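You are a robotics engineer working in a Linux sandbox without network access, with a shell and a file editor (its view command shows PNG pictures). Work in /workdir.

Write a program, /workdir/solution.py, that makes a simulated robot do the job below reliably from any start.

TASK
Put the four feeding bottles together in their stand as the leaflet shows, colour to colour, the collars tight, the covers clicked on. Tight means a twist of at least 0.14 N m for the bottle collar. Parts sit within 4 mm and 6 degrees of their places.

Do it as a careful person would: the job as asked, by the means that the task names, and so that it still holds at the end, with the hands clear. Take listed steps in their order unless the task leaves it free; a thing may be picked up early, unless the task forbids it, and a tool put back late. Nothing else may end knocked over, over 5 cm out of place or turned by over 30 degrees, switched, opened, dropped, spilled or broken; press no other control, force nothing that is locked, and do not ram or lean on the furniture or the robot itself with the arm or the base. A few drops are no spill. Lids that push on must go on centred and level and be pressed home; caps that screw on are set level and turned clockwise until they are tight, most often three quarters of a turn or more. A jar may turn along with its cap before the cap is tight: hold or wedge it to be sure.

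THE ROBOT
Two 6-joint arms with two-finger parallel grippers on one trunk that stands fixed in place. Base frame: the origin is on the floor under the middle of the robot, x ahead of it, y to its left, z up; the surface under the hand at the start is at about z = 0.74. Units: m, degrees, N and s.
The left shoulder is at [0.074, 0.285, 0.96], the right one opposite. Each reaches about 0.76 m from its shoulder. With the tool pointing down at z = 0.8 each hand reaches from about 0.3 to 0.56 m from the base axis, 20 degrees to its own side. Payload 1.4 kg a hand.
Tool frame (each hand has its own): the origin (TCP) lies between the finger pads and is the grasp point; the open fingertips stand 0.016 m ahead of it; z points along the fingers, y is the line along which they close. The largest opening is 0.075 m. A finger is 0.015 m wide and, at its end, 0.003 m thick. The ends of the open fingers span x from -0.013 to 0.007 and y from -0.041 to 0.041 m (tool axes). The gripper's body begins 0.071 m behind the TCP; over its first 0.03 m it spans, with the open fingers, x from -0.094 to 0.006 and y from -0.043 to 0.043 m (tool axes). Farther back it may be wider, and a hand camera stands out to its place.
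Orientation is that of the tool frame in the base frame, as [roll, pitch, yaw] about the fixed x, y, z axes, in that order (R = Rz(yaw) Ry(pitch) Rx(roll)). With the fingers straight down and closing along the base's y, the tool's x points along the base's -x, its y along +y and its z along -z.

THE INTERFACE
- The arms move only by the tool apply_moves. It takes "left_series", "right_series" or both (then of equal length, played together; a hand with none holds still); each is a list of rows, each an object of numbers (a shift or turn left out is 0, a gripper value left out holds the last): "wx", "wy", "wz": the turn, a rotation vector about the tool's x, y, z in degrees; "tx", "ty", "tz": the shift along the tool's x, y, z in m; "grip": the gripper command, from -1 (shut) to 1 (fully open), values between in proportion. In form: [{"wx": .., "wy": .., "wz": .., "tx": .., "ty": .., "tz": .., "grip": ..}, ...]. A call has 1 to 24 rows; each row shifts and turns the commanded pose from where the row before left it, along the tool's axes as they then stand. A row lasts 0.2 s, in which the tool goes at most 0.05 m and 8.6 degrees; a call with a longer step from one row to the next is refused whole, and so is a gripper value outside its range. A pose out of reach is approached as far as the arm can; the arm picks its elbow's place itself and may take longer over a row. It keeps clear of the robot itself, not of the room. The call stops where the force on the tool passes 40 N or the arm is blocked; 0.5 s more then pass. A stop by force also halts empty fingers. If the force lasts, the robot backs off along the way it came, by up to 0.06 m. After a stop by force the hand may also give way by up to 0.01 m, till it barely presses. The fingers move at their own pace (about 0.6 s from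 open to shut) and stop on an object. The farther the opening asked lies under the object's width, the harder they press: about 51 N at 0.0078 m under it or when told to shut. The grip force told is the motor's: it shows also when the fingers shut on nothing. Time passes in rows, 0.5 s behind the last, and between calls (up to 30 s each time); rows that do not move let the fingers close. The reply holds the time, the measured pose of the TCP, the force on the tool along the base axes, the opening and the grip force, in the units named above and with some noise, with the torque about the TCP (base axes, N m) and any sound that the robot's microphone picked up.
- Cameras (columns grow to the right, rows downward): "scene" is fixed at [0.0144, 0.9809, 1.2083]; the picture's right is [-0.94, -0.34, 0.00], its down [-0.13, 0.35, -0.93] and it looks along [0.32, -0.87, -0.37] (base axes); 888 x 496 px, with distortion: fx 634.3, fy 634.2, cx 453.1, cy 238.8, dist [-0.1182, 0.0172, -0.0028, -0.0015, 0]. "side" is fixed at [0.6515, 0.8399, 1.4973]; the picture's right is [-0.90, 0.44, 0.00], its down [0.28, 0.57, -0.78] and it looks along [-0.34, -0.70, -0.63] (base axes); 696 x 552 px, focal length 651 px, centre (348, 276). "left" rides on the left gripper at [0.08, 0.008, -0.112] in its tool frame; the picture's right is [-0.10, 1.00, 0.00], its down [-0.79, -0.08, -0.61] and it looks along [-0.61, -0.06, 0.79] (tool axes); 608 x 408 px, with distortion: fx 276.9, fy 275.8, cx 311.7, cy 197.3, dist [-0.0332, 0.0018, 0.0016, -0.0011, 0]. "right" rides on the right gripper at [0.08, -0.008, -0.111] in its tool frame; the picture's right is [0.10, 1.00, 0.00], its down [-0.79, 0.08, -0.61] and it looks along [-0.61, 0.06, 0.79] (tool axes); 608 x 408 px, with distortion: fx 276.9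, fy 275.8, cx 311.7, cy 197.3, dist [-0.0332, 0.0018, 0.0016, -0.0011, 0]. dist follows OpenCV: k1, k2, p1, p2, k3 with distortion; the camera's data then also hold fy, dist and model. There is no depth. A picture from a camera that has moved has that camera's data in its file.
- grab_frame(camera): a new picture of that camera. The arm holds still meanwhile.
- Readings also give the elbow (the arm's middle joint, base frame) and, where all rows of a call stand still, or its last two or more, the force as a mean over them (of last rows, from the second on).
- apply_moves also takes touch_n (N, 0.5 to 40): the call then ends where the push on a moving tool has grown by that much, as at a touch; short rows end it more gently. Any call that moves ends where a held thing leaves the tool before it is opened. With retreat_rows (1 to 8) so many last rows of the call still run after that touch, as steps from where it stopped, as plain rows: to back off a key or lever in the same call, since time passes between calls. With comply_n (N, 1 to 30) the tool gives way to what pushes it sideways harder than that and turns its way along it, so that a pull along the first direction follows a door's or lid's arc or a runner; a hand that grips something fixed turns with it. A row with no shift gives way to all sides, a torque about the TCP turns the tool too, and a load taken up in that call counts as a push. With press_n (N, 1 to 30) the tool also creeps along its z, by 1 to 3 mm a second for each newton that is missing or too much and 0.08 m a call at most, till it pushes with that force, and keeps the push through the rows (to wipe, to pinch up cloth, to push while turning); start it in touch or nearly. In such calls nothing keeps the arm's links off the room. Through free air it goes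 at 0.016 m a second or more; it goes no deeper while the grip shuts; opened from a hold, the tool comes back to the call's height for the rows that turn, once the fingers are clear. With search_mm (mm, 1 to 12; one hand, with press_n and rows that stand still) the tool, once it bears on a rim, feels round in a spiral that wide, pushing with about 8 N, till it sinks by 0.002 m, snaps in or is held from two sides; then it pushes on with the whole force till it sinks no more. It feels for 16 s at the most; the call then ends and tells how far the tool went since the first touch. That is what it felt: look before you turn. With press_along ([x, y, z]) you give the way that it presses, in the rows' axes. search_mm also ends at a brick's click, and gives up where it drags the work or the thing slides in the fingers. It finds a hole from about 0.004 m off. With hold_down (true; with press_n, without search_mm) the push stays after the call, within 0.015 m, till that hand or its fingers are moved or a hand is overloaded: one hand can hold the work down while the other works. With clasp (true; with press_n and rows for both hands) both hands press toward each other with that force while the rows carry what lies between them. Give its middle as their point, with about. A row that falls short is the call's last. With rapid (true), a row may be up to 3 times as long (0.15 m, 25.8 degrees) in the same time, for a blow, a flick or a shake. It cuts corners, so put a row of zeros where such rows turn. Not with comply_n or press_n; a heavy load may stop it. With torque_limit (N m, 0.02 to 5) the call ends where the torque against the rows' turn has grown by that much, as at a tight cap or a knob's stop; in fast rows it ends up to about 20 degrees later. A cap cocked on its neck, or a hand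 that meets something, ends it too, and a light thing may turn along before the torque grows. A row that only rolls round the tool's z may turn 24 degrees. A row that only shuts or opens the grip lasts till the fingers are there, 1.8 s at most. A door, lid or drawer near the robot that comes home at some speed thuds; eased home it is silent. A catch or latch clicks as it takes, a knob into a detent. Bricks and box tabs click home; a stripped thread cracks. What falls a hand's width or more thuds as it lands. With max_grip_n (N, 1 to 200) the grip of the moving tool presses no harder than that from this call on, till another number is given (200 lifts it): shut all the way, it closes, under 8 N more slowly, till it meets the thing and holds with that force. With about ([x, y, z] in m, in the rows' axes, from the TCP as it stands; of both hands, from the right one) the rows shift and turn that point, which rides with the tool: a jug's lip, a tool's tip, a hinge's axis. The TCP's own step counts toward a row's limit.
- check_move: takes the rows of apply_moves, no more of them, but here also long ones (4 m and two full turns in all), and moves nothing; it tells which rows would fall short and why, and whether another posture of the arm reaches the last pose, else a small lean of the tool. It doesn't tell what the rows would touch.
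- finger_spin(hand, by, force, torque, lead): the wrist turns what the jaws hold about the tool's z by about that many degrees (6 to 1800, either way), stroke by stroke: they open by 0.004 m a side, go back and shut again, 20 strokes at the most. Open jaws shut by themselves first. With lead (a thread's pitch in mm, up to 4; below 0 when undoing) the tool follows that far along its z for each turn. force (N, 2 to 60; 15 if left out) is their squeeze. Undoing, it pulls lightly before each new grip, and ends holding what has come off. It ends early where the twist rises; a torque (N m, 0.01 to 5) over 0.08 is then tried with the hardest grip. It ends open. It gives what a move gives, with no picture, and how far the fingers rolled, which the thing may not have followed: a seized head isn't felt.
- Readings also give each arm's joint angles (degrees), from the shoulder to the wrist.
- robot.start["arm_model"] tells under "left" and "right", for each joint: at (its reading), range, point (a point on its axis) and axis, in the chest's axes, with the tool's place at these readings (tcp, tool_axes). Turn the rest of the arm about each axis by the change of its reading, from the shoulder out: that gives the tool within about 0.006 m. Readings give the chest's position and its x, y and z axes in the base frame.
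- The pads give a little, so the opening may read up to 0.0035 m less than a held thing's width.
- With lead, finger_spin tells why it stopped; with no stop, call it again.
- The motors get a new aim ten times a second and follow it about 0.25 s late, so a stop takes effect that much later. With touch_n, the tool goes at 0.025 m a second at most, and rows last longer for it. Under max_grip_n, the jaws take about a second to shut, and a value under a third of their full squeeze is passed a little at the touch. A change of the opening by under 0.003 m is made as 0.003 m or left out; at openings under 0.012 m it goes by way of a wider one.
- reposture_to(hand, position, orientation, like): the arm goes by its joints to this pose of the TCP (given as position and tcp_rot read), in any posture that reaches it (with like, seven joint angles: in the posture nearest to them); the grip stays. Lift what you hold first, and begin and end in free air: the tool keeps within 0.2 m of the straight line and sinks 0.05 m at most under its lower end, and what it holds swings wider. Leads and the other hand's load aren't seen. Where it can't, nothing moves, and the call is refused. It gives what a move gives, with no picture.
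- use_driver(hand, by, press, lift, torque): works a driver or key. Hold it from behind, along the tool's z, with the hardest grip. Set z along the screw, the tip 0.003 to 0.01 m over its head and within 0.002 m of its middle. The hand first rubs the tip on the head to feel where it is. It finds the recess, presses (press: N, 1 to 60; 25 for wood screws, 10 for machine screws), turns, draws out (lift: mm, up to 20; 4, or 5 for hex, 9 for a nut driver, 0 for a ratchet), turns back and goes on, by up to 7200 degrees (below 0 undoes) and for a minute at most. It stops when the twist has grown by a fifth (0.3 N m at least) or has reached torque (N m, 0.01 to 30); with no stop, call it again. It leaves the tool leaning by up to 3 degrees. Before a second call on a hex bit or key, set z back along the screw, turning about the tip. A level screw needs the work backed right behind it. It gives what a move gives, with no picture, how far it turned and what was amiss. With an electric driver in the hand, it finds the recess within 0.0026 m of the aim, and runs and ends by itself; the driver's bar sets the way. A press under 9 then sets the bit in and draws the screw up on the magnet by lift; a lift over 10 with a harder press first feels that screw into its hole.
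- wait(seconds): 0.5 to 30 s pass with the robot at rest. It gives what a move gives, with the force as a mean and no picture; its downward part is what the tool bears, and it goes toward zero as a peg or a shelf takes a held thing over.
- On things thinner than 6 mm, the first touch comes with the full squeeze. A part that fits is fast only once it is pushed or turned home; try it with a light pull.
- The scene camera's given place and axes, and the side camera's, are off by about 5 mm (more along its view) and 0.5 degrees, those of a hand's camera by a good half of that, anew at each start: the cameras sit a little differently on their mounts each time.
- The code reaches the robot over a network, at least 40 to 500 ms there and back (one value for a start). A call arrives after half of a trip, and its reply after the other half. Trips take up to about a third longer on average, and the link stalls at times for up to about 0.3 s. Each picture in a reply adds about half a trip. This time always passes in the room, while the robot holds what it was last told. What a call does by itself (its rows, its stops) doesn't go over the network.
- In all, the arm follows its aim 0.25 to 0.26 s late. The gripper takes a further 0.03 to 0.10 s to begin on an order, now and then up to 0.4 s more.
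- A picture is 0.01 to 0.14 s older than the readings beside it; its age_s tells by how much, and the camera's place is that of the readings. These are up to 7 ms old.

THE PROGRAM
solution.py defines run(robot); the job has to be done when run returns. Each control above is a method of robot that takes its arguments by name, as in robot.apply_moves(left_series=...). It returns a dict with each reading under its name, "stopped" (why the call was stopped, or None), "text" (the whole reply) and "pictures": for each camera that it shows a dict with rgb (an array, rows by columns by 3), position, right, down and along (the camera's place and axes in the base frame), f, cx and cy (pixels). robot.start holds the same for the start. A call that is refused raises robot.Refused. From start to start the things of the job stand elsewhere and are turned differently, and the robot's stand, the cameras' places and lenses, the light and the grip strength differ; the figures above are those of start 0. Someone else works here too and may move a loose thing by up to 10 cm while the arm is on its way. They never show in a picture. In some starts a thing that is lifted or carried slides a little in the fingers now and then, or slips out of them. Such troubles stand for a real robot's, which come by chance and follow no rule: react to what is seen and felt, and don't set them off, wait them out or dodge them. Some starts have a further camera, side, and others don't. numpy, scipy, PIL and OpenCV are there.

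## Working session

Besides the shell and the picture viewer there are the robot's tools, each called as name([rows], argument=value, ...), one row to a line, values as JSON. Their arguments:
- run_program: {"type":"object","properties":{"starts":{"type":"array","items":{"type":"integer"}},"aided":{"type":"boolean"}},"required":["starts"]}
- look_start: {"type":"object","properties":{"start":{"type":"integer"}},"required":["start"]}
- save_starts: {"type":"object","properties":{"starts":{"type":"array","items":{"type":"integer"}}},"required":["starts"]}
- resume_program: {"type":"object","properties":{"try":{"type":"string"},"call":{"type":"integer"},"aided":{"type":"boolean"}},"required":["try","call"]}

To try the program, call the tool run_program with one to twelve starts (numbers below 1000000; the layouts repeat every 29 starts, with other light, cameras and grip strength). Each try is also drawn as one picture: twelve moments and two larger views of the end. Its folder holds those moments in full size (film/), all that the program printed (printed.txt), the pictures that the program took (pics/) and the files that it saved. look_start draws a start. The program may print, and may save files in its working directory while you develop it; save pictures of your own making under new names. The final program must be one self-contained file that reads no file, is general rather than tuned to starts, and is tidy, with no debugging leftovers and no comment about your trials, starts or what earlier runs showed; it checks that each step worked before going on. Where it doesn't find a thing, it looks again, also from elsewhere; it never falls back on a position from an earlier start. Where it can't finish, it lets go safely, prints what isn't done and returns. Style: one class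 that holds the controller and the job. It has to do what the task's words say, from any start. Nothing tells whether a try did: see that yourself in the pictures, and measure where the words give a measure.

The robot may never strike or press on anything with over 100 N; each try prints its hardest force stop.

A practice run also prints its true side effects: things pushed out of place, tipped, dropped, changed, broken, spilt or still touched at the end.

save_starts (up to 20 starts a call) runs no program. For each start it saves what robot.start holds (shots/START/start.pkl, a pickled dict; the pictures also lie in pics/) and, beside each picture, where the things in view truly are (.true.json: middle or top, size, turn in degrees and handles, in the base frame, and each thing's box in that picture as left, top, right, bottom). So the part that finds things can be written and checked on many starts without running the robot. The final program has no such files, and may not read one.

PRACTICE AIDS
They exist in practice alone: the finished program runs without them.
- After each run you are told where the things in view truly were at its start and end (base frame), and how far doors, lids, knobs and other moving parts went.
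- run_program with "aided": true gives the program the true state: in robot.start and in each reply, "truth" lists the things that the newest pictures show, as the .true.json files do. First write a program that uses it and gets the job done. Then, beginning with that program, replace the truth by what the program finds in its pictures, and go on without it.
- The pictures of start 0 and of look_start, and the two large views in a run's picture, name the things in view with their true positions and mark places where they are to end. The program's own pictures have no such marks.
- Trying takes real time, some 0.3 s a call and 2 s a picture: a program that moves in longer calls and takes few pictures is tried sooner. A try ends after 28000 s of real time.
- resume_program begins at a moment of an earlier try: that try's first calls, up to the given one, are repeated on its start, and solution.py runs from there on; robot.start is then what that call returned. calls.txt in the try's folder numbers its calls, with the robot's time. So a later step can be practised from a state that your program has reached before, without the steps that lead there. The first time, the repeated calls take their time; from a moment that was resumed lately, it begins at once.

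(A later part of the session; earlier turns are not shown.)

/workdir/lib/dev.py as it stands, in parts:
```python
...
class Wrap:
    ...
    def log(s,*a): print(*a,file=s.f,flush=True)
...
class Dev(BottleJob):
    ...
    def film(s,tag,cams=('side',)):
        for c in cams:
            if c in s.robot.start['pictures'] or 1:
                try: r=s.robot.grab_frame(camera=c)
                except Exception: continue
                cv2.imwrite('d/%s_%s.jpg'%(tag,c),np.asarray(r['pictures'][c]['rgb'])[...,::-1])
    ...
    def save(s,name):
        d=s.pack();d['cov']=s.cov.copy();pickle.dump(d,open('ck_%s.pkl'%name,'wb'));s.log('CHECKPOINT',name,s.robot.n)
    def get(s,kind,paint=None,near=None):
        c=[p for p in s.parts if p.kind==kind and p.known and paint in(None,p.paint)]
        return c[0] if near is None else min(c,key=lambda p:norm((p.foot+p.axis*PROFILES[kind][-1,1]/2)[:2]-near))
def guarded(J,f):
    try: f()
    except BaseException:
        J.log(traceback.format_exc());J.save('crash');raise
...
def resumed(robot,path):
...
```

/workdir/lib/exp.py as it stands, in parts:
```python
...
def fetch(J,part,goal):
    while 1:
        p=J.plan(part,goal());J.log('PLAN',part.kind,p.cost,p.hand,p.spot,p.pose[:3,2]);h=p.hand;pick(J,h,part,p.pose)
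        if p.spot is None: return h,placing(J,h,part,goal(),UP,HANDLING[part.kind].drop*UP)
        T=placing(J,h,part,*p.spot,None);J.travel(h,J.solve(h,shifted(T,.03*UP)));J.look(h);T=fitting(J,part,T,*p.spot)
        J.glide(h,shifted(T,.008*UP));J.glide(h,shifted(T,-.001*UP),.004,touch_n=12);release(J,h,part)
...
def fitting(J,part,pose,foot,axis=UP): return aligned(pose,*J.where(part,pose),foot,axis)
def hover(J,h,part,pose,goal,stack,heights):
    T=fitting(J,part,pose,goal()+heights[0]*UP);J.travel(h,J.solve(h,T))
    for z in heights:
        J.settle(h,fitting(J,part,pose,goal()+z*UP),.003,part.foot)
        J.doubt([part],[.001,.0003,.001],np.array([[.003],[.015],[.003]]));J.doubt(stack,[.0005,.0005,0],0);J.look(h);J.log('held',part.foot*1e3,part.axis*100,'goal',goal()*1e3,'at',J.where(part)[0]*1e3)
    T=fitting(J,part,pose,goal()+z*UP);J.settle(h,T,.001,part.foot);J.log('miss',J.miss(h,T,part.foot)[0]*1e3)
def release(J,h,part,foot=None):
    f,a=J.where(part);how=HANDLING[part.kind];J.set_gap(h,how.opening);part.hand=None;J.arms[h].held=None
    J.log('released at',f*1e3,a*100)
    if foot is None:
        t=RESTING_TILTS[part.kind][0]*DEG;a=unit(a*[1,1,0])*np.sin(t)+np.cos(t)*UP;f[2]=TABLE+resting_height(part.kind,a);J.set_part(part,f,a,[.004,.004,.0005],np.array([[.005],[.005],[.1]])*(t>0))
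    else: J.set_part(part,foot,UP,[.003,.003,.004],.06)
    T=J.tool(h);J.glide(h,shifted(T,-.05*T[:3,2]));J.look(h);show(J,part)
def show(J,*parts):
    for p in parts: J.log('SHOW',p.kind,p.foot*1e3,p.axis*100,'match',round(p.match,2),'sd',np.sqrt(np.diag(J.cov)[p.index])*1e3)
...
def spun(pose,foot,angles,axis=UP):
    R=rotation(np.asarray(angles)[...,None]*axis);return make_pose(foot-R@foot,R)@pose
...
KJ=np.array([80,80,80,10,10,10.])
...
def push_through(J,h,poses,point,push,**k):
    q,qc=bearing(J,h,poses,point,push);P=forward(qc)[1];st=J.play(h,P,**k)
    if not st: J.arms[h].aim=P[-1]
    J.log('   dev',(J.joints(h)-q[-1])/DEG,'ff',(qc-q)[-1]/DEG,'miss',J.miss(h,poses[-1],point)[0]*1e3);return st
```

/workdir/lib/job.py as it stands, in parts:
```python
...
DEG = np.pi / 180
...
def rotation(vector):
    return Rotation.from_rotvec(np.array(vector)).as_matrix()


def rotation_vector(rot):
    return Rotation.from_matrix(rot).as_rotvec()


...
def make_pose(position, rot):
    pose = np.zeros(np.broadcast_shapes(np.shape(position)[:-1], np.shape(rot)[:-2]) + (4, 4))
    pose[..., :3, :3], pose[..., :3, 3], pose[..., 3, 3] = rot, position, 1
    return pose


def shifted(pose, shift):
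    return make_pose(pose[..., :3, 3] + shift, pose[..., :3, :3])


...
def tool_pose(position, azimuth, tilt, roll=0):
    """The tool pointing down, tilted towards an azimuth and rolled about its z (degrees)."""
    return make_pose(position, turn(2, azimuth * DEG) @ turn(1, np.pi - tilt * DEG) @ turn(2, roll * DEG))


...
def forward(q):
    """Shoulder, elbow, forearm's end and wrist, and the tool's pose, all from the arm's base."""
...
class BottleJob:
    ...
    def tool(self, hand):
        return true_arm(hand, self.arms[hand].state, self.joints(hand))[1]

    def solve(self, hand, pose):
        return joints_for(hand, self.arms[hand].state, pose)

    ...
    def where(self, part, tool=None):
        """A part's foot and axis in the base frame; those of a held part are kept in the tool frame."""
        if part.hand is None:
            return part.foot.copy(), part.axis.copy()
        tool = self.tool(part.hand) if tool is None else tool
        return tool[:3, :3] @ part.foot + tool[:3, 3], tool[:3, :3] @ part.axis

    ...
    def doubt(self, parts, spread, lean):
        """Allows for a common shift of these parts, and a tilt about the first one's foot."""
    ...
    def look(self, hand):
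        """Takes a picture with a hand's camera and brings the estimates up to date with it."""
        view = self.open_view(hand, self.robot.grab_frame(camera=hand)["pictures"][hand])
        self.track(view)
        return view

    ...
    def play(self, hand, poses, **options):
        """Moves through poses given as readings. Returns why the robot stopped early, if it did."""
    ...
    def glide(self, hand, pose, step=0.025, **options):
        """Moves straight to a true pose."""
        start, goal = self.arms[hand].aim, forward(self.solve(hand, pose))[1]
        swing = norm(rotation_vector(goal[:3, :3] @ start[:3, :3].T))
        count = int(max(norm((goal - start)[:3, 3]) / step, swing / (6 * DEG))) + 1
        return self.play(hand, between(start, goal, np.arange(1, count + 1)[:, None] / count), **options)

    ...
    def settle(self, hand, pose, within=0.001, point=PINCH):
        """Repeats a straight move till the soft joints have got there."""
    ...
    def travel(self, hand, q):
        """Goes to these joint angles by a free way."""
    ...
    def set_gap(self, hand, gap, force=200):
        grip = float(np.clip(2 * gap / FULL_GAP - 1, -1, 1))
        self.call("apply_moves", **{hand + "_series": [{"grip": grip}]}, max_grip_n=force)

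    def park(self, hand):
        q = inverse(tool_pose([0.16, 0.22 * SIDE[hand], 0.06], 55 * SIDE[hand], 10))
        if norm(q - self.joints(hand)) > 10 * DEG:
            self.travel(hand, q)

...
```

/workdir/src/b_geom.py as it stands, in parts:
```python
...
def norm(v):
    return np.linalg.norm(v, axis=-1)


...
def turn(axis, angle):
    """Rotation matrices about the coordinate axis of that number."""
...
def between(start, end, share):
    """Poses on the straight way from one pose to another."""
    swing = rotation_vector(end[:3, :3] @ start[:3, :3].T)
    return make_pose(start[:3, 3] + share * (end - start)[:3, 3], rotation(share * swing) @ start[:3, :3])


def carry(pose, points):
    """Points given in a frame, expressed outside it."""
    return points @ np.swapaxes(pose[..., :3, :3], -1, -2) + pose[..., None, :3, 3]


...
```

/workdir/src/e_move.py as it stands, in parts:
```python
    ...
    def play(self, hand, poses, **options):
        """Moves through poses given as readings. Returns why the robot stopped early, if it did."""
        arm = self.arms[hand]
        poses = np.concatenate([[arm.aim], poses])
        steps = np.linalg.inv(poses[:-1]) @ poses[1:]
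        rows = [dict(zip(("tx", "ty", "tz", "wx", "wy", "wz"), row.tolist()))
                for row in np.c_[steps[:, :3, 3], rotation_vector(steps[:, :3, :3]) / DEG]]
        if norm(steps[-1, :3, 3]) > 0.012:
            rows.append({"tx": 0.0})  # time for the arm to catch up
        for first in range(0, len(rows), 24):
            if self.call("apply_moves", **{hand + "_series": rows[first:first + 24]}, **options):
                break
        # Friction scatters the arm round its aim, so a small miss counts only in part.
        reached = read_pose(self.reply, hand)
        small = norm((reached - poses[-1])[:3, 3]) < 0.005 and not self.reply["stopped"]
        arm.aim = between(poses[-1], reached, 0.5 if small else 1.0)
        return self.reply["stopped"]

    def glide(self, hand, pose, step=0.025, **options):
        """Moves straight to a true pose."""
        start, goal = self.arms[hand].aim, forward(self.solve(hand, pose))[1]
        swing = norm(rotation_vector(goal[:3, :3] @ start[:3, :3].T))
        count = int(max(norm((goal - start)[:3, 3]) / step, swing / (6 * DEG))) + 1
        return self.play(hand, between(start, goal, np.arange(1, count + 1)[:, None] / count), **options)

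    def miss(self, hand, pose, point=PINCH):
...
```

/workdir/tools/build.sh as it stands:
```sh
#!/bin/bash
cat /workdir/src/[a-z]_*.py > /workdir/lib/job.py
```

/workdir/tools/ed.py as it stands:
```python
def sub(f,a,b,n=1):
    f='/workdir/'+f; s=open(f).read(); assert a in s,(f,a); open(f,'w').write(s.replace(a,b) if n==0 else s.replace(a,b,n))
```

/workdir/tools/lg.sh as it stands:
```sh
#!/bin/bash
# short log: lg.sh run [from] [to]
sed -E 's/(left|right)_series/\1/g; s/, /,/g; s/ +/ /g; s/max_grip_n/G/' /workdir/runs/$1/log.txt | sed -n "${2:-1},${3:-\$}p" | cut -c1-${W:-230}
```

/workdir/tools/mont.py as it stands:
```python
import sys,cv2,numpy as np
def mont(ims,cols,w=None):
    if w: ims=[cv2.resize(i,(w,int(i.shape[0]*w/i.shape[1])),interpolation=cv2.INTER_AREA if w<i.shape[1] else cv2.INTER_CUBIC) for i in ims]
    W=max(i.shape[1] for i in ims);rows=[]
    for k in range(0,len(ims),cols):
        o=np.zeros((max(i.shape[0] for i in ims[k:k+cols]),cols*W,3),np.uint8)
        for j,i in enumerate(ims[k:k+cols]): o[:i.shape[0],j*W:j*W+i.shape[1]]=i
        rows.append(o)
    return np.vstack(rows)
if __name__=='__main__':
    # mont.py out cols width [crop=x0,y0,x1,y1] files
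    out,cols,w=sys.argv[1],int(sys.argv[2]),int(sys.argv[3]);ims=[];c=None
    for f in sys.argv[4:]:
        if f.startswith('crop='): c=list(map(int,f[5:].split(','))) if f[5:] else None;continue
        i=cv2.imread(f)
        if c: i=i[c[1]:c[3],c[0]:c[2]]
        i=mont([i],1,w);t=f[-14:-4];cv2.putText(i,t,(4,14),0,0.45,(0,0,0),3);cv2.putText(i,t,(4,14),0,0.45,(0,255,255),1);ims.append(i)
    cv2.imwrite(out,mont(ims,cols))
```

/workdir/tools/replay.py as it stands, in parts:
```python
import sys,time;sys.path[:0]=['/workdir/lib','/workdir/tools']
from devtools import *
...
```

```bash
cd /workdir; W=400 tools/lg.sh 018_start0 | grep 'RESULT\|torque_limit' | sed -E 's/\[0\.4[^F]*F/F/; s/ff \[[^]]*\]//; s/\(left hand.*//' | tr '\n' ' ' | sed 's/ #/\n#/g; s/  */ /g'; grep -i 'sound\|crack\|click' runs/01*/log.txt | head
```

```text
#337 450.2 left=10 torque_limit=0.03 F[1.8,-1.2,-1.0] T[0.05,0.0,0.08] g46.8/40 RESULT P 0 limit 0.03 stop False turned -34.7 
#340 458.5 left=10 torque_limit=0.06 F[3.7,-1.8,0.8] T[0.04,-0.02,0.05] g46.8/40 RESULT P 0 limit 0.06 stop False turned -34.7 
#346 470.8 left=10 torque_limit=0.06 F[-1.9,1.0,0.3] T[0.06,-0.05,-0.04] g46.8/40 stopped in row 3 RESULT P 12 limit 0.06 stop True turned -1.7 
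#348 474.4 left=10 torque_limit=0.1 F[-0.4,0.7,0.5] T[-0.01,-0.08,-0.01] g46.8/41 stopped in row 3 RESULT P 12 limit 0.1 stop True turned -7.3 
#350 480.0 left=10 torque_limit=0.14 F[-1.4,-0.1,12.3] T[0.02,-0.09,0.16] g46.8/40 RESULT P 12 limit 0.14 stop False turned -33.9 
#353 488.0 left=10 torque_limit=0.18 F[-2.2,-0.4,10.4] T[-0.03,-0.16,0.09] g46.8/40 RESULT P 12 limit 0.18 stop False turned -34.3 
#360 501.1 left=10 torque_limit=0.1 F[-2.5,0.7,-1.1] T[0.0,-0.08,-0.06] g46.0/39 stopped in row 2 RESULT P 20 limit 0.1 stop True turned -0.3 
#362 505.6 left=10 torque_limit=0.14 F[0.6,-0.3,-0.2] T[-0.02,-0.08,0.06] g46.0/40 stopped in row 5 RESULT P 20 limit 0.14 stop True turned -11.3 
#364 511.7 left=10 torque_limit=0.18 F[-0.7,-1.1,17.9] T[-0.02,-0.06,0.22] g46.0/39 RESULT P 20 limit 0.18 stop False turned -34.0 
#367 520.0 left=10 torque_limit=0.22 F[-0.4,0.5,18.6] T[-0.19,-0.12,0.18] g46.0/40 RESULT P 20 limit 0.22 stop False turned -33.7 
#378 537.2 left=10 torque_limit=0.14 F[-1.7,0.7,-0.4] T[0.04,-0.12,-0.01] g46.8/40 stopped in row 3 RESULT P 28 limit 0.14 stop True turned -1.3 
#380 542.9 left=10 torque_limit=0.18 F[0.3,-1.2,23.5] T[-0.13,-0.32,0.18] g46.8/40 RESULT P 28 limit 0.18 stop False turned -33.2 
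#383 551.3 left=10 torque_limit=0.22 F[1.2,-1.4,23.5] T[-0.18,-0.29,0.3] g46.8/40 RESULT P 28 limit 0.22 stop False turned -33.3 
```

```bash
cd /workdir; cat > solution.py <<'EOF'
import sys;sys.path.insert(0,'/workdir/lib')
from exp import *
import exp
exp.KJ[:]=1/(1/exp.KJ+JOINT_GIVE)
def run(robot):
    J=resumed(robot,'/workdir/runs/017_start0/ck_q1.pkl');guarded(J,lambda:go(J))
def go(J):
    b=J.get('bottle','green');c=J.get('collar','green');h='left'
    foot=J.where(c)[0];foot[:2]=b.foot[:2];foot[2]=.8595;B=spun(fitting(J,c,J.tool(h),foot),foot,150*DEG);pt=c.foot.copy()
    pivot=b.foot+.016*UP;ax=np.cross(UP,[0,-1,0])
    def pose(a,t):
        R=rotation(t[:,None]*DEG*ax);return shifted(make_pose(pivot-R@pivot,R)@spun(B,foot,a*DEG),.02*np.sin(np.minimum(t,7)*DEG)[:,None]*UP)
    def arc(a0,a1,t0,t1,p0,p1,n,**k):
        s=np.arange(1,n+1)/n;return push_through(J,h,pose(a0+s*(a1-a0),t0+s*(t1-t0)),pt,p0+s*(p1-p0),**k)
    def ang(): return rotation_vector(J.tool(h)[:3,:3]@B[:3,:3].T)[2]/DEG
    def tell():
        J.look(h);y=[(t['yaw'],t['tilt']) for t in J.robot.truth if t['name']=='feeding bottle' and t['centre'][2]>.805];return y,'rel %.1f'%((y[0][0]-ang())%360),[(t['centre'],t['yaw'],t['tilt']) for t in J.robot.truth if 'stand' in t['name']]
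    def back():
        J.set_gap(h,.058);J.play(h,forward(J.solve(h,spun(B,foot,np.linspace(ang(),-20,21)*DEG)))[1]);J.settle(h,spun(B,foot,-20*DEG),.0015);J.set_gap(h,0,40);J.log('RESULT back',tell())
    for P,tilt,limits in ((18,7,(.18,.24,.3,.4)),(18,10,(.18,.24,.3,.4,.5)),(18,13,(.24,.3,.4,.5,.7))):
        back()
        for L in limits:
            a=ang()
            if a<-105: back();a=ang()
            J.glide(h,spun(B,foot,a*DEG));arc(a,a,0,0,0,P,6);arc(a,a,0,tilt,P,P,6);st=arc(a,a-40,tilt,tilt,P,P,12,torque_limit=L);J.log('RESULT P',P,'tilt',tilt,'limit',L,'stop',bool(st),'turned %.1f'%(ang()-a),tell())
            if not st:
                arc(a-40,a-40,tilt,0,P,P,5);arc(a-40,a-40,0,0,P,0,5);break
            J.glide(h,spun(B,foot,ang()*DEG))
EOF
```

```text
(no output)
```

resume_program(try="017_start0", call=329, aided=true)

```text
start 0: the program ran to its end; ended at 584 s after 97 calls; force stops 0; side effects: feed green collar is still touched; picture: runs/019_start0/film.png
truly, at the start (base frame, m): bottle stand middle [0.485, 0.007, 0.758], turned 92.0 degrees; feeding bottle middle [0.377, 0.393, 0.802], turned 113.0 degrees; vent tube middle [0.35, 0.144, 0.751], turned 105.0 degrees; latex teat middle [0.261, -0.043, 0.76], turned -26.0 degrees; feeding bottle middle [0.267, 0.358, 0.802], turned 8.0 degrees; vent tube middle [0.261, 0.285, 0.755], turned -76.0 degrees; latex teat middle [0.266, -0.214, 0.76], turned -95.0 degrees; feeding bottle middle [0.33, 0.531, 0.802], turned 142.0 degrees; vent tube middle [0.315, 0.022, 0.751], turned -99.0 degrees; latex teat middle [0.255, -0.343, 0.76], turned -34.0 degrees; feeding bottle middle [0.578, 0.316, 0.802], turned 16.0 degrees; vent tube middle [0.218, 0.085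, 0.751], turned -172.0 degrees; latex teat middle [0.429, -0.444, 0.76], turned -121.0 degrees; bottle collar middle [0.461, -0.371, 0.75], turned 150.0 degrees; teat cover middle [0.522, -0.462, 0.765], turned -146.0 degrees; bottle collar middle [0.592, -0.362, 0.75], turned -1.0 degrees
truly, at the end (base frame, m): bottle stand middle [0.493, 0.01, 0.758], turned 89.0 degrees; feeding bottle middle [0.377, 0.393, 0.802], turned 113.0 degrees; vent tube middle [0.492, 0.145, 0.833], turned 38.0 degrees; latex teat middle [0.494, 0.147, 0.896], turned -53.0 degrees; feeding bottle middle [0.267, 0.358, 0.802], turned 8.0 degrees; vent tube middle [0.261, 0.285, 0.755], turned -76.0 degrees; latex teat middle [0.266, -0.214, 0.76], turned -95.0 degrees; feeding bottle middle [0.33, 0.531, 0.802], turned 142.0 degrees; vent tube middle [0.315, 0.022, 0.751], turned -99.0 degrees; latex teat middle [0.255, -0.343, 0.76], turned -34.0 degrees; feeding bottle middle [0.491, 0.146, 0.812], turned -72.0 degrees; vent tube middle [0.218, 0.085, 0.751], turned -172.0 degrees; latex teat middle [0.429, -0.444, 0.76], turned -121.0 degrees; bottle collar middle [0.461, -0.371, 0.75], turned 150.0 degrees; teat cover middle [0.522, -0.462, 0.765], turned -146.0 degrees; bottle collar middle [0.592, -0.362, 0.75], turned -1.0 degrees
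```

```bash
cd /workdir; W=400 tools/lg.sh 019_start0 | grep 'RESULT\|torque_limit' | sed -E 's/\[0\.4[^F]*F/F/; s/ff \[[^]]*\]//; s/\(left hand.*//' | tr '\n' ' ' | sed 's/ #/\n#/g; s/  */ /g'; grep -i 'sound\|crack\|click' runs/01*/log.txt | head
```

```text
RESULT back ([(78.0,0)],'rel 98.4',[([0.485,0.007,0.758],92.0,0)]) 
#339 449.5 left=12 torque_limit=0.18 F[-0.6,0.1,-0.5] T[0.07,-0.11,-0.03] g46.8/40 stopped in row 3 RESULT P 18 tilt 7 limit 0.18 stop True turned -4.7 ([(73.0,5)],'rel 98.0',[([0.485,0.007,0.758],92.0,0)]) 
#345 459.1 left=12 torque_limit=0.24 F[0.1,2.2,-1.9] T[0.02,-0.16,0.0] g46.8/40 stopped in row 8 RESULT P 18 tilt 7 limit 0.24 stop True turned -20.3 ([(54.0,6)],'rel 98.1',[([0.486,0.007,0.758],91.0,0)]) 
#351 470.1 left=12 torque_limit=0.3 F[-1.3,0.6,19.1] T[0.02,-0.26,0.15] g46.8/40 RESULT P 18 tilt 7 limit 0.3 stop False turned -39.4 ([(14.0,6)],'rel 97.4',[([0.486,0.007,0.758],91.0,0)]) RESULT back ([(16.0,2)],'rel 36.0',[([0.486,0.007,0.758],91.0,0)]) 
#363 489.0 left=12 torque_limit=0.18 F[-3.2,1.6,0.4] T[0.05,-0.03,0.01] g46.5/40 stopped in row 3 RESULT P 18 tilt 10 limit 0.18 stop True turned -1.8 ([(16.0,6)],'rel 38.0',[([0.486,0.007,0.758],91.0,0)]) 
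#369 496.6 left=12 torque_limit=0.24 F[-3.6,2.1,0.6] T[0.1,-0.03,-0.02] g46.3/39 stopped in row 3 RESULT P 18 tilt 10 limit 0.24 stop True turned -2.1 ([(15.0,7)],'rel 39.1',[([0.486,0.007,0.758],91.0,0)]) 
#375 504.7 left=12 torque_limit=0.3 F[-2.1,1.9,-0.4] T[0.06,-0.14,0.0] g46.3/39 stopped in row 3 RESULT P 18 tilt 10 limit 0.3 stop True turned -5.6 ([(14.0,8)],'rel 44.0',[([0.488,0.008,0.758],91.0,0)]) 
#381 515.9 left=12 torque_limit=0.4 F[-0.2,1.3,-0.5] T[-0.05,-0.1,0.05] g46.3/39 stopped in row 9 RESULT P 18 tilt 10 limit 0.4 stop True turned -25.0 ([(-11.0,9)],'rel 44.3',[([0.491,0.008,0.758],90.0,0)]) 
#387 527.4 left=12 torque_limit=0.5 F[3.5,0.7,16.1] T[-0.2,-0.22,0.28] g46.3/39 RESULT P 18 tilt 10 limit 0.5 stop False turned -37.8 ([(-48.0,9)],'rel 45.2',[([0.49,0.008,0.758],90.0,0)]) RESULT back ([(-49.0,1)],'rel 331.0',[([0.489,0.008,0.758],90.0,0)]) 
#400 547.0 left=12 torque_limit=0.24 F[-1.8,3.0,-1.1] T[0.07,-0.1,-0.01] g46.8/40 stopped in row 3 RESULT P 18 tilt 13 limit 0.24 stop True turned -0.4 ([(-48.0,8)],'rel 332.7',[([0.49,0.009,0.758],90.0,0)]) 
#406 554.7 left=12 torque_limit=0.3 F[-1.8,3.3,-0.7] T[0.13,-0.14,-0.06] g46.8/40 stopped in row 3 RESULT P 18 tilt 13 limit 0.3 stop True turned -0.2 ([(-47.0,9)],'rel 333.8',[([0.492,0.009,0.758],89.0,0)]) 
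#412 562.5 left=12 torque_limit=0.4 F[-3.3,3.1,-0.4] T[0.11,-0.11,-0.07] g46.8/39 stopped in row 3 RESULT P 18 tilt 13 limit 0.4 stop True turned -0.0 ([(-46.0,9)],'rel 334.3',[([0.493,0.01,0.758],89.0,0)]) 
#418 570.3 left=12 torque_limit=0.5 F[-1.5,2.7,-0.3] T[0.11,-0.14,-0.02] g46.5/39 stopped in row 3 RESULT P 18 tilt 13 limit 0.5 stop True turned -1.0 ([(-47.0,8)],'rel 334.2',[([0.493,0.01,0.758],89.0,0)]) 
#424 581.8 left=12 torque_limit=0.7 F[0.9,1.1,0.3] T[-0.09,-0.15,0.07] g46.3/37 stopped in row 11 RESULT P 18 tilt 13 limit 0.7 stop True turned -29.2 ([(-71.0,10)],'rel 339.1',[([0.494,0.01,0.758],89.0,0)]) 
```

```bash
cd /workdir; cat > solution.py <<'EOF'
import sys;sys.path.insert(0,'/workdir/lib')
from exp import *
import exp
exp.KJ[:]=1/(1/exp.KJ+JOINT_GIVE)
def run(robot):
    J=resumed(robot,'/workdir/runs/017_start0/ck_q1.pkl');guarded(J,lambda:go(J))
def go(J):
    b=J.get('bottle','green');c=J.get('collar','green');h='left';v=J.get('vent',near=b.foot[:2]);t=J.get('teat',near=b.foot[:2]);cv=J.get('cover','green')
    release(J,h,c,b.foot+.1115*UP);show(J,b,t);goal=lambda:b.foot+.1115*UP
    h,B=fetch(J,cv,goal);hover(J,h,cv,B,goal,[b,v,t,c],[.065,.035]);J.save('cover_over')
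    J.glide(h,fitting(J,cv,B,goal()+.012*UP),.006);J.look(h);J.log('at',(J.where(cv)[0]-goal())*1e3,J.where(cv)[1]*100)
    T=fitting(J,cv,B,goal()+.004*UP)
    for P in (0,3,6,10,14,18,22,26,0):
        push_through(J,h,np.array([T]*3),cv.foot.copy(),[P]*3);J.log('at',P,(J.where(cv)[0]-goal())*1e3,J.where(cv)[1]*100)
    J.look(h);J.film('a');release(J,h,cv,J.where(cv)[0]);show(J,c,b);J.save('cover');J.film('b')
EOF
```

```text
(no output)
```

resume_program(try="017_start0", call=329, aided=true)

```text
start 0: the program crashed; ended at 498 s after 50 calls; force stops 0; side effects: feed green hood is still touched; picture: runs/020_start0/film.png
truly, at the start (base frame, m): bottle stand middle [0.485, 0.007, 0.758], turned 92.0 degrees; feeding bottle middle [0.377, 0.393, 0.802], turned 113.0 degrees; vent tube middle [0.35, 0.144, 0.751], turned 105.0 degrees; latex teat middle [0.261, -0.043, 0.76], turned -26.0 degrees; feeding bottle middle [0.267, 0.358, 0.802], turned 8.0 degrees; vent tube middle [0.261, 0.285, 0.755], turned -76.0 degrees; latex teat middle [0.266, -0.214, 0.76], turned -95.0 degrees; feeding bottle middle [0.33, 0.531, 0.802], turned 142.0 degrees; vent tube middle [0.315, 0.022, 0.751], turned -99.0 degrees; latex teat middle [0.255, -0.343, 0.76], turned -34.0 degrees; feeding bottle middle [0.578, 0.316, 0.802], turned 16.0 degrees; vent tube middle [0.218, 0.085, 0.751], turned -172.0 degrees; latex teat middle [0.429, -0.444, 0.76], turned -121.0 degrees; bottle collar middle [0.461, -0.371, 0.75], turned 150.0 degrees; teat cover middle [0.522, -0.462, 0.765], turned -146.0 degrees; bottle collar middle [0.592, -0.362, 0.75], turned -1.0 degrees
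truly, at the end (base frame, m): bottle stand middle [0.485, 0.007, 0.758], turned 92.0 degrees; feeding bottle middle [0.377, 0.393, 0.802], turned 113.0 degrees; vent tube middle [0.48, 0.143, 0.831], turned -176.0 degrees; latex teat middle [0.481, 0.145, 0.895], turned 94.0 degrees; feeding bottle middle [0.267, 0.358, 0.802], turned 8.0 degrees; vent tube middle [0.261, 0.285, 0.755], turned -76.0 degrees; latex teat middle [0.266, -0.214, 0.76], turned -95.0 degrees; feeding bottle middle [0.33, 0.531, 0.802], turned 142.0 degrees; vent tube middle [0.315, 0.022, 0.751], turned -99.0 degrees; latex teat middle [0.255, -0.343, 0.76], turned -34.0 degrees; feeding bottle middle [0.479, 0.143, 0.811], turned 78.0 degrees; vent tube middle [0.218, 0.085, 0.751], turned -172.0 degrees; latex teat middle [0.429, -0.444, 0.76], turned -121.0 degrees; bottle collar middle [0.461, -0.371, 0.75], turned 150.0 degrees; teat cover middle [0.522, -0.462, 0.765], turned -146.0 degrees; bottle collar middle [0.592, -0.362, 0.75], turned -1.0 degrees
Traceback (most recent call last):
  File "solution.py", line 6, in run
    J=resumed(robot,'/workdir/runs/017_start0/ck_q1.pkl');guarded(J,lambda:go(J))
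                                                          ~~~~~~~^^^^^^^^^^^^^^^^
  File "/workdir/lib/dev.py", line 52, in guarded
    try: f()
         ~^^
  File "solution.py", line 6, in <lambda>
    J=resumed(robot,'/workdir/runs/017_start0/ck_q1.pkl');guarded(J,lambda:go(J))
                                                                           ~~^^^
  File "solution.py", line 14, in go
    push_through(J,h,np.array([T]*3),cv.foot.copy(),[P]*3);J.log('at',P,(J.where(cv)[0]-goal())*1e3,J.where(cv)[1]*100)
    ~~~~~~~~~~~~^^^^^^^^^^^^^^^^^^^^^^^^^^^^^^^^^^^^^^^^^^
  File "/workdir/lib/exp.py", line 57, in push_through
    q,qc=bearing(J,h,poses,point,push);P=forward(qc)[1];st=J.play(h,P,**k)
                                                           ~~~~~~^^^^^^^^^
  File "/workdir/lib/job.py", line 834, in play
    if self.call("apply_moves", **{hand + "_series": rows[first:first + 24]}, **options):
       ~~~~~~~~~^^^^^^^^^^^^^^^^^^^^^^^^^^^^^^^^^^^^^^^^^^^^^^^^^^^^^^^^^^^^^^^^^^^^^^^^
  File "/workdir/lib/job.py", line 821, in call
    self.reply = getattr(self.robot, name)(**arguments)
                 ~~~~~~~~~~~~~~~~~~~~~~~~~^^^^^^^^^^^^^
  File "/workdir/lib/dev.py", line 9, in f
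    r=getattr(s.r,name)(**k);s.n+=1
Refused: row 1 steps farther than a row can; nothing moved
```

```bash
cd /workdir; W=400 tools/lg.sh 020_start0 | grep -v '^miss\|left=1 \[\| dev' | sed -E 's/\[0\.[0-9][^F]*F/F/; s/ff \[[^]]*\]//; s/\(left hand.*//' | tr '\n' ' ' | sed 's/ #/\n#/g; s/  */ /g'
```

```text
#330 434.5 left=1 G=200 F[-0.5,1.2,-0.2] T[0.0,-0.01,-0.02] g63.7/0 released at [487.16 148.88 859.71] [-1.06 -2.48 99.96] 
#331 436.0 left=4 F[1.0,1.2,0.4] T[0.01,0.0,0.02] g63.7/0 look 102
#332 left rinp95 rinb92 riny100 ring80 botg61 venp49 venp71 teay87 teay60 colg94 SHOW collar [486.2 149.55 860.23] [ -0.1 -0.98 100. ] match 0.95 sd [ 0.64 0.91 0.58 8.53 13.39 0. ] SHOW bottle [486.82 148.13 748.57] [ -0.17 -0.12 100. ] match 0.62 sd [0.62 0.62 0.08 0.68 0.65 0. ] SHOW teat [486.57 147.75 874.28] [ -0.15 -0.29 100. ] match 0.87 sd [0.62 0.61 0.09 1.28 1.66 0. ] PLAN cover 5.031403041429961 right (array([ 0.33,-0.06, 0.74]),array([0.,0.,1.])) [ 0.25 0.04 -0.97] 
#333 442.6 left=23 F[0.2,1.2,-0.4] T[0.0,0.0,-0.03] g63.7/0 
#334 446.2 right=14 F[1.4,-1.1,0.9] T[0.04,0.02,0.01] g74.9/0 
#335 447.6 right=1 G=200 F[-1.7,-1.0,1.2] T[-0.01,0.01,0.02] g66.0/0 look 103
#336 right rinp95 rinb90 colp91 colb99 covp88 covg74 
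#337 449.2 right=3 F[-0.3,0.0,-0.3] T[-0.01,0.01,0.02] g66.0/0 look 104
#338 right rinp98 colp88 colb100 covg60 
#339 450.9 right=3 F[-6.4,0.3,0.4] T[0.04,-0.04,-0.04] g66.0/0 
#340 451.8 right=1 F[3.9,-0.2,-1.3] T[-0.01,0.07,-0.01] g66.0/0 
#341 453.6 right=1 G=20 F[-3.2,0.5,1.5] T[-0.04,0.0,0.03] g45.0/19 grasped [ 6.66 1.02 27.34] [-25.39 0.1 -96.72] 
#342 454.9 right=3 F[4.4,-0.4,-1.8] T[0.0,-0.02,0.05] g44.7/18 look 105
#343 right rinp95 colp73 colb100 covg37 held [ 6.66 0. 27.34] [-25.39 0. -96.72] placing 0.3713879820341526 
#344 458.2 right=11 F[0.6,1.3,-1.2] T[0.0,0.05,0.0] g44.7/18 look 106
#345 right rinp98 rinb100 riny100 ring100 botb100 venp67 venp83 venp50 covg56 
#346 459.8 right=2 F[-1.5,-0.9,0.5] T[-0.04,0.03,0.01] g44.7/18 
#347 461.0 right=3 touch_n=12 F[0.6,0.0,-0.1] T[-0.03,0.02,-0.05] g44.7/18 
#348 462.1 right=1 G=200 F[0.4,0.4,1.3] T[-0.02,0.02,0.01] g65.8/0 released at [331.75 -60.5 742.4 ] [ -0.5 -0.32 100. ] 
#349 463.6 right=4 F[-0.2,-0.5,-1.0] T[0.04,-0.01,-0.02] g65.8/0 look 107
#350 right rinp95 rinb100 riny97 ring100 botb100 venp82 venp79 venp52 covg65 SHOW cover [332.07 -61.36 740.16] [ 0. 0. 100.] match 0.66 sd [1.15 0.91 0.45 0. 0. 0. ] PLAN cover 3.554894295706451 right None [ 0. 0.71 -0.71] 
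#351 467.5 right=11 F[1.8,-0.4,0.8] T[-0.07,0.03,0.02] g65.8/0 
#352 468.4 right=1 G=200 F[0.8,0.6,-0.4] T[0.0,-0.01,-0.01] g65.8/0 look 108
#353 right rinp97 rinb90 riny96 ring66 botb85 botg78 venp41 venp60 venp27 coly99 covg51 
#354 470.1 right=3 F[-0.9,0.0,0.5] T[0.03,0.02,-0.01] g65.8/0 
#355 471.1 right=1 F[-0.1,0.2,-0.2] T[-0.02,0.03,0.01] g65.8/0 look 109
#356 right rinp100 rinb71 riny96 ring62 botb85 botg92 venp43 venp64 venp23 coly96 covg52 
#357 472.9 right=3 F[-1.4,-1.0,0.5] T[0.01,0.0,0.01] g65.8/0 
#358 473.8 right=1 F[-2.4,-1.8,2.3] T[0.0,0.03,0.08] g65.8/0 
#359 475.8 right=1 G=20 F[0.4,0.4,0.2] T[-0.04,0.05,0.0] g45.0/19 grasped [15.75 1.15 22.78] [-70.57 -0.02 -70.85] 
#360 477.0 right=3 F[-0.4,-0.7,-0.7] T[-0.01,-0.04,-0.02] g44.7/18 look 110
#361 right rinb77 riny96 ring83 botp90 botb78 botg87 venp21 venp75 coly97 colg37 covg57 held [14.01 1.14 25.93] [-66.41 -0.22 -74.76] placing 1.9918789008098505 
#362 481.1 right=14 F[-5.3,-5.5,-1.9] T[0.05,-0.04,0.05] g44.7/18 
#363 482.0 right=1 F[-1.2,-1.8,-1.7] T[-0.02,-0.04,0.05] g44.7/19 look 111
#364 right botp82 boty84 teay94 colg96 covg71 held [13.44 1.08 26.07] [-64.79 0.58 -76.17] goal [486.32 147.87 860.05] at [489.1 149.4 929.85] 
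#365 484.2 right=3 F[-7.2,-7.2,-2.2] T[0.07,-0.04,0.0] g47.8/25 look 112
#366 right botp83 boty86 botg65 colg96 covg39 held [13.42 1.09 26.03] [-64.78 0.58 -76.18] goal [485.91 148.79 860.05] at [486.53 147.93 894.84] 
#367 485.7 right=1 F[-6.9,-6.9,-1.5] T[-0.03,-0.07,0.01] g48.1/21 
#368 486.6 right=1 F[-1.0,-1.3,-0.4] T[-0.02,-0.06,0.0] g48.1/22 
#369 487.5 right=1 F[3.0,2.3,0.9] T[-0.01,0.01,0.02] g48.1/22 
#370 488.4 right=1 F[6.8,6.8,0.9] T[-0.11,-0.01,0.0] g48.1/21 
#371 489.2 right=1 F[-1.1,-1.3,-0.3] T[-0.01,-0.02,0.0] g48.1/22 CHECKPOINT cover_over 371 
#372 490.7 right=4 F[3.0,2.9,1.3] T[-0.02,-0.01,0.0] g48.1/21 look 113
#373 right botp80 boty89 botg72 colg57 covg36 at [ 1.83 2.6 18.3 ] [-1.15 -1.93 99.97] 
#374 492.5 right=3 F[0.9,0.9,3.6] T[0.02,-0.04,-0.01] g48.1/21 at 0 [ 5.2 5.67 16.78] [-2.86 -3.43 99.9 ] 
#375 493.8 right=3 F[-1.4,-0.8,5.0] T[-0.14,0.03,0.02] g47.8/21 at 3 [ 0.66 -0.02 7.04] [ -0.47 -0.24 100. ] 
#376 495.0 right=3 F[-0.7,-0.6,6.2] T[-0.04,-0.04,-0.04] g47.8/21 at 6 [1.73 0.04 5.5 ] [ -0.36 -0.1 100. ] 
#377 496.3 right=3 F[1.4,0.7,11.8] T[-0.1,-0.02,0.0] g47.8/21 at 10 [ 0.18 -0.28 3.44] [ -0.57 -0.16 100. ] 
```

```bash
cd /workdir; D=runs/020_start0/d; python3 tools/mont.py v/a.jpg 4 440 crop=380,0,860,560 $D/102.jpg $D/104.jpg $D/105.jpg $D/107.jpg $D/109.jpg $D/111.jpg $D/112.jpg $D/113.jpg; grep ' dev' runs/020_start0/log.txt | sed 's/  */ /g'
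```

```text
 dev [-0.06 -1.08 0.44 -1.93 -0.19 0.06] ff [0. 0. 0. 0. 0. 0.] miss [ -5.2 -5.67 -12.78]
 dev [-0.05 -0.28 -0.03 0.03 -0.06 -0.22] ff [ 0. 1.36 0.92 2.34 0.12 -0.01] miss [-0.66 0.02 -3.04]
 dev [-0.13 0.16 -0.56 0.23 -0.17 -0.37] ff [ 0. 2.71 1.85 4.68 0.24 -0.02] miss [-1.73 -0.04 -1.5 ]
 dev [-0. -0.41 1.04 -0.9 0. -0.26] ff [ 0. 4.52 3.08 7.8 0.39 -0.03] miss [-0.18 0.28 0.56]
 dev [-0.01 -0.39 0.46 -2.25 -0.07 -0.3 ] ff [ 0. 6.33 4.31 10.92 0.55 -0.04] miss [-5.59 -5.6 -6.18]
```

View /workdir/v/a.jpg

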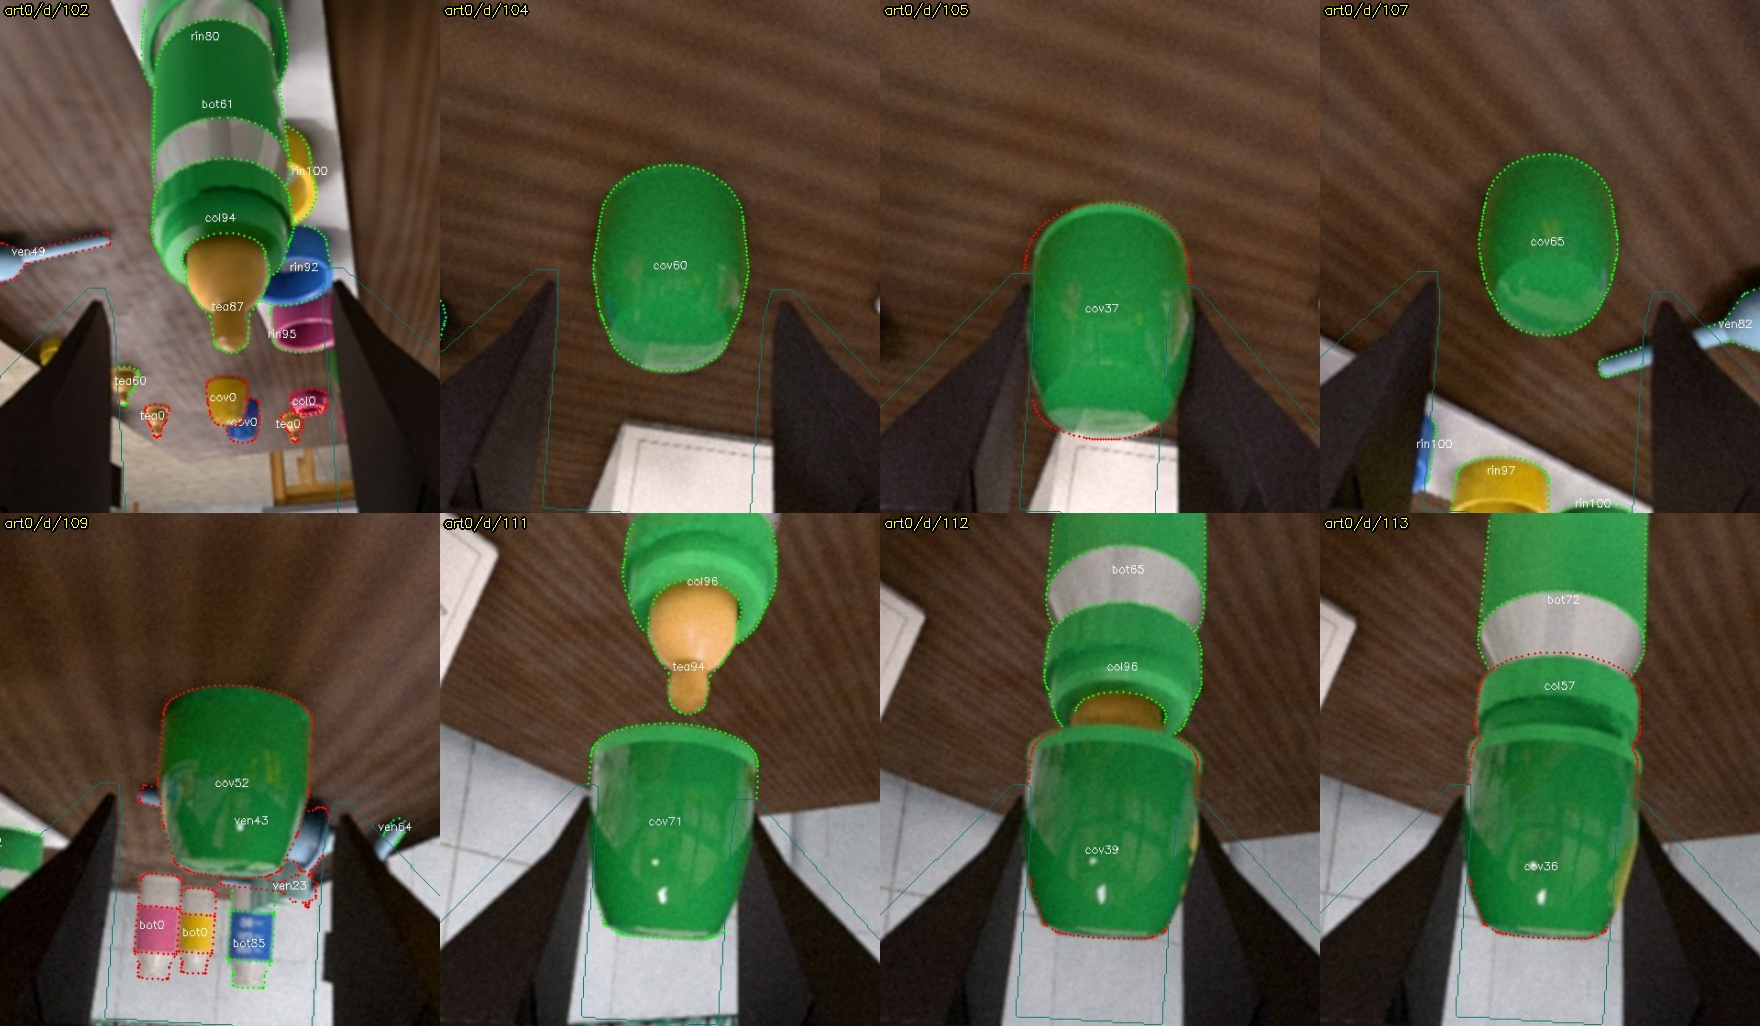

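```bash
cd /workdir; cat > solution.py <<'EOF'
import sys;sys.path.insert(0,'/workdir/lib')
from exp import *
import exp
exp.KJ[:]=1/(1/exp.KJ+JOINT_GIVE)
def run(robot):
    J=resumed(robot,'/workdir/runs/020_start0/ck_cover_over.pkl');guarded(J,lambda:go(J))
def go(J):
    b=J.get('bottle','green');c=J.get('collar','green');h='right';cv=J.get('cover','green');goal=lambda:b.foot+.1115*UP
    B=J.tool(h);J.glide(h,fitting(J,cv,B,goal()+.010*UP),.006)
    T=fitting(J,cv,B,goal()+.010*UP)
    for P in (3,6,0): push_through(J,h,np.array([T]*2),cv.foot.copy(),[P]*2);J.log('at',P,(J.where(cv)[0]-goal())*1e3,J.where(cv)[1]*100)
    release(J,h,cv,J.where(cv)[0]);show(J,c,b);J.park(h);h='left';J.set_gap(h,0,20)
    tip=np.array([.002,0,.016]);T=tool_pose(goal()+.061*UP,-22,10);T=shifted(T,-T[:3,:3]@tip)
    J.travel(h,J.solve(h,shifted(T,.04*UP)));J.look(h);show(J,cv,c);T=tool_pose(cv.foot+.051*UP,-22,10);T=shifted(T,-T[:3,:3]@tip);J.settle(h,shifted(T,.005*UP),.0015);J.glide(h,T);J.save('press')
    for P in (3,6,9,12,14,16,18,20,23,26,29,24,18,12,6,0):
        st=push_through(J,h,np.array([T]*2),tip,[P]*2)
        if st: break
    J.glide(h,shifted(T,.04*UP));J.doubt([cv],.002,.02);J.look(h);show(J,cv,c)
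EOF
```

```text
(no output)
```

resume_program(try="020_start0", call=371, aided=true)

```text
start 0: the program crashed; ended at 493 s after 4 calls; force stops 0; side effects: feed green hood is still touched; picture: runs/021_start0/film.png
truly, at the start (base frame, m): bottle stand middle [0.485, 0.007, 0.758], turned 92.0 degrees; feeding bottle middle [0.377, 0.393, 0.802], turned 113.0 degrees; vent tube middle [0.35, 0.144, 0.751], turned 105.0 degrees; latex teat middle [0.261, -0.043, 0.76], turned -26.0 degrees; feeding bottle middle [0.267, 0.358, 0.802], turned 8.0 degrees; vent tube middle [0.261, 0.285, 0.755], turned -76.0 degrees; latex teat middle [0.266, -0.214, 0.76], turned -95.0 degrees; feeding bottle middle [0.33, 0.531, 0.802], turned 142.0 degrees; vent tube middle [0.315, 0.022, 0.751], turned -99.0 degrees; latex teat middle [0.255, -0.343, 0.76], turned -34.0 degrees; feeding bottle middle [0.578, 0.316, 0.802], turned 16.0 degrees; vent tube middle [0.218, 0.085, 0.751], turned -172.0 degrees; latex teat middle [0.429, -0.444, 0.76], turned -121.0 degrees; bottle collar middle [0.461, -0.371, 0.75], turned 150.0 degrees; teat cover middle [0.522, -0.462, 0.765], turned -146.0 degrees; bottle collar middle [0.592, -0.362, 0.75], turned -1.0 degrees
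truly, at the end (base frame, m): bottle stand middle [0.485, 0.007, 0.758], turned 92.0 degrees; feeding bottle middle [0.377, 0.393, 0.802], turned 113.0 degrees; vent tube middle [0.477, 0.141, 0.831], turned -176.0 degrees; latex teat middle [0.478, 0.141, 0.894], turned 94.0 degrees; feeding bottle middle [0.267, 0.358, 0.802], turned 8.0 degrees; vent tube middle [0.261, 0.285, 0.755], turned -76.0 degrees; latex teat middle [0.266, -0.214, 0.76], turned -95.0 degrees; feeding bottle middle [0.33, 0.531, 0.802], turned 142.0 degrees; vent tube middle [0.315, 0.022, 0.751], turned -99.0 degrees; latex teat middle [0.255, -0.343, 0.76], turned -34.0 degrees; feeding bottle middle [0.477, 0.141, 0.81], turned 77.0 degrees; vent tube middle [0.218, 0.085, 0.751], turned -172.0 degrees; latex teat middle [0.429, -0.444, 0.76], turned -121.0 degrees; bottle collar middle [0.461, -0.371, 0.75], turned 150.0 degrees; teat cover middle [0.522, -0.462, 0.765], turned -146.0 degrees; bottle collar middle [0.592, -0.362, 0.75], turned -1.0 degrees
Traceback (most recent call last):
  File "solution.py", line 6, in run
    J=resumed(robot,'/workdir/runs/020_start0/ck_cover_over.pkl');guarded(J,lambda:go(J))
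                                                                  ~~~~~~~^^^^^^^^^^^^^^^^
  File "/workdir/lib/dev.py", line 52, in guarded
    try: f()
         ~^^
  File "solution.py", line 6, in <lambda>
    J=resumed(robot,'/workdir/runs/020_start0/ck_cover_over.pkl');guarded(J,lambda:go(J))
                                                                                   ~~^^^
  File "solution.py", line 11, in go
    for P in (3,6,0): push_through(J,h,np.array([T]*2),cv.foot.copy(),[P]*2);J.log('at',P,(J.where(cv)[0]-goal())*1e3,J.where(cv)[1]*100)
                      ~~~~~~~~~~~~^^^^^^^^^^^^^^^^^^^^^^^^^^^^^^^^^^^^^^^^^^
  File "/workdir/lib/exp.py", line 57, in push_through
    q,qc=bearing(J,h,poses,point,push);P=forward(qc)[1];st=J.play(h,P,**k)
                                                           ~~~~~~^^^^^^^^^
  File "/workdir/lib/job.py", line 834, in play
    if self.call("apply_moves", **{hand + "_series": rows[first:first + 24]}, **options):
       ~~~~~~~~~^^^^^^^^^^^^^^^^^^^^^^^^^^^^^^^^^^^^^^^^^^^^^^^^^^^^^^^^^^^^^^^^^^^^^^^^
  File "/workdir/lib/job.py", line 821, in call
    self.reply = getattr(self.robot, name)(**arguments)
                 ~~~~~~~~~~~~~~~~~~~~~~~~~^^^^^^^^^^^^^
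  File "/workdir/lib/dev.py", line 9, in f
    r=getattr(s.r,name)(**k);s.n+=1
Refused: row 1 steps farther than a row can; nothing moved
```

```bash
cd /workdir; W=400 tools/lg.sh 021_start0 | grep -v '^miss\|left=1 \[' | sed -E 's/\[0\.[0-9][^F]*F/F/; s/dev \[.*miss/miss/; s/ T\[[^]]*\]//' | tr '\n' ' ' | sed 's/ #/\n#/g; s/  */ /g'
```

```text
#372 490.9 right=5 F[-0.2,-0.1,0.9] g48.1/21 
#373 492.0 right=2 F[2.2,2.4,2.8] g48.1/21 miss [-1.83 -1.61 -0.32] at 3 [ 1.83 1.61 10.32] [-0.73 -0.93 99.99] 
```

```bash
cd /workdir; cat > /tmp/e.py <<'EOF'
import sys;sys.path.insert(0,'/workdir/tools')
from ed import sub
sub('src/e_move.py','''        poses = np.concatenate([[arm.aim], poses])
''','''        poses = np.concatenate([[arm.aim]] + [steps_between(start, end, 0.048, 8.3 * DEG)
                                              for start, end in zip([arm.aim, *poses], poses)])
''')
sub('src/e_move.py','''        start, goal = self.arms[hand].aim, forward(self.solve(hand, pose))[1]
        swing = norm(rotation_vector(goal[:3, :3] @ start[:3, :3].T))
        count = int(max(norm((goal - start)[:3, 3]) / step, swing / (6 * DEG))) + 1
        return self.play(hand, between(start, goal, np.arange(1, count + 1)[:, None] / count), **options)
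''','''        goal = forward(self.solve(hand, pose))[1]
        return self.play(hand, steps_between(self.arms[hand].aim, goal, step, 6 * DEG), **options)
''')
sub('src/b_geom.py','''def carry(''','''def steps_between(start, end, shift, swing):
    """Poses that lead straight to the end, in steps no longer than this shift and this turn."""
    angle = norm(rotation_vector(end[:3, :3] @ start[:3, :3].T))
    count = int(max(norm((end - start)[:3, 3]) / shift, angle / swing)) + 1
    return between(start, end, np.arange(1, count + 1)[:, None] / count)


def carry(''')
EOF
python3 /tmp/e.py; tools/build.sh
```

```text
(no output)
```

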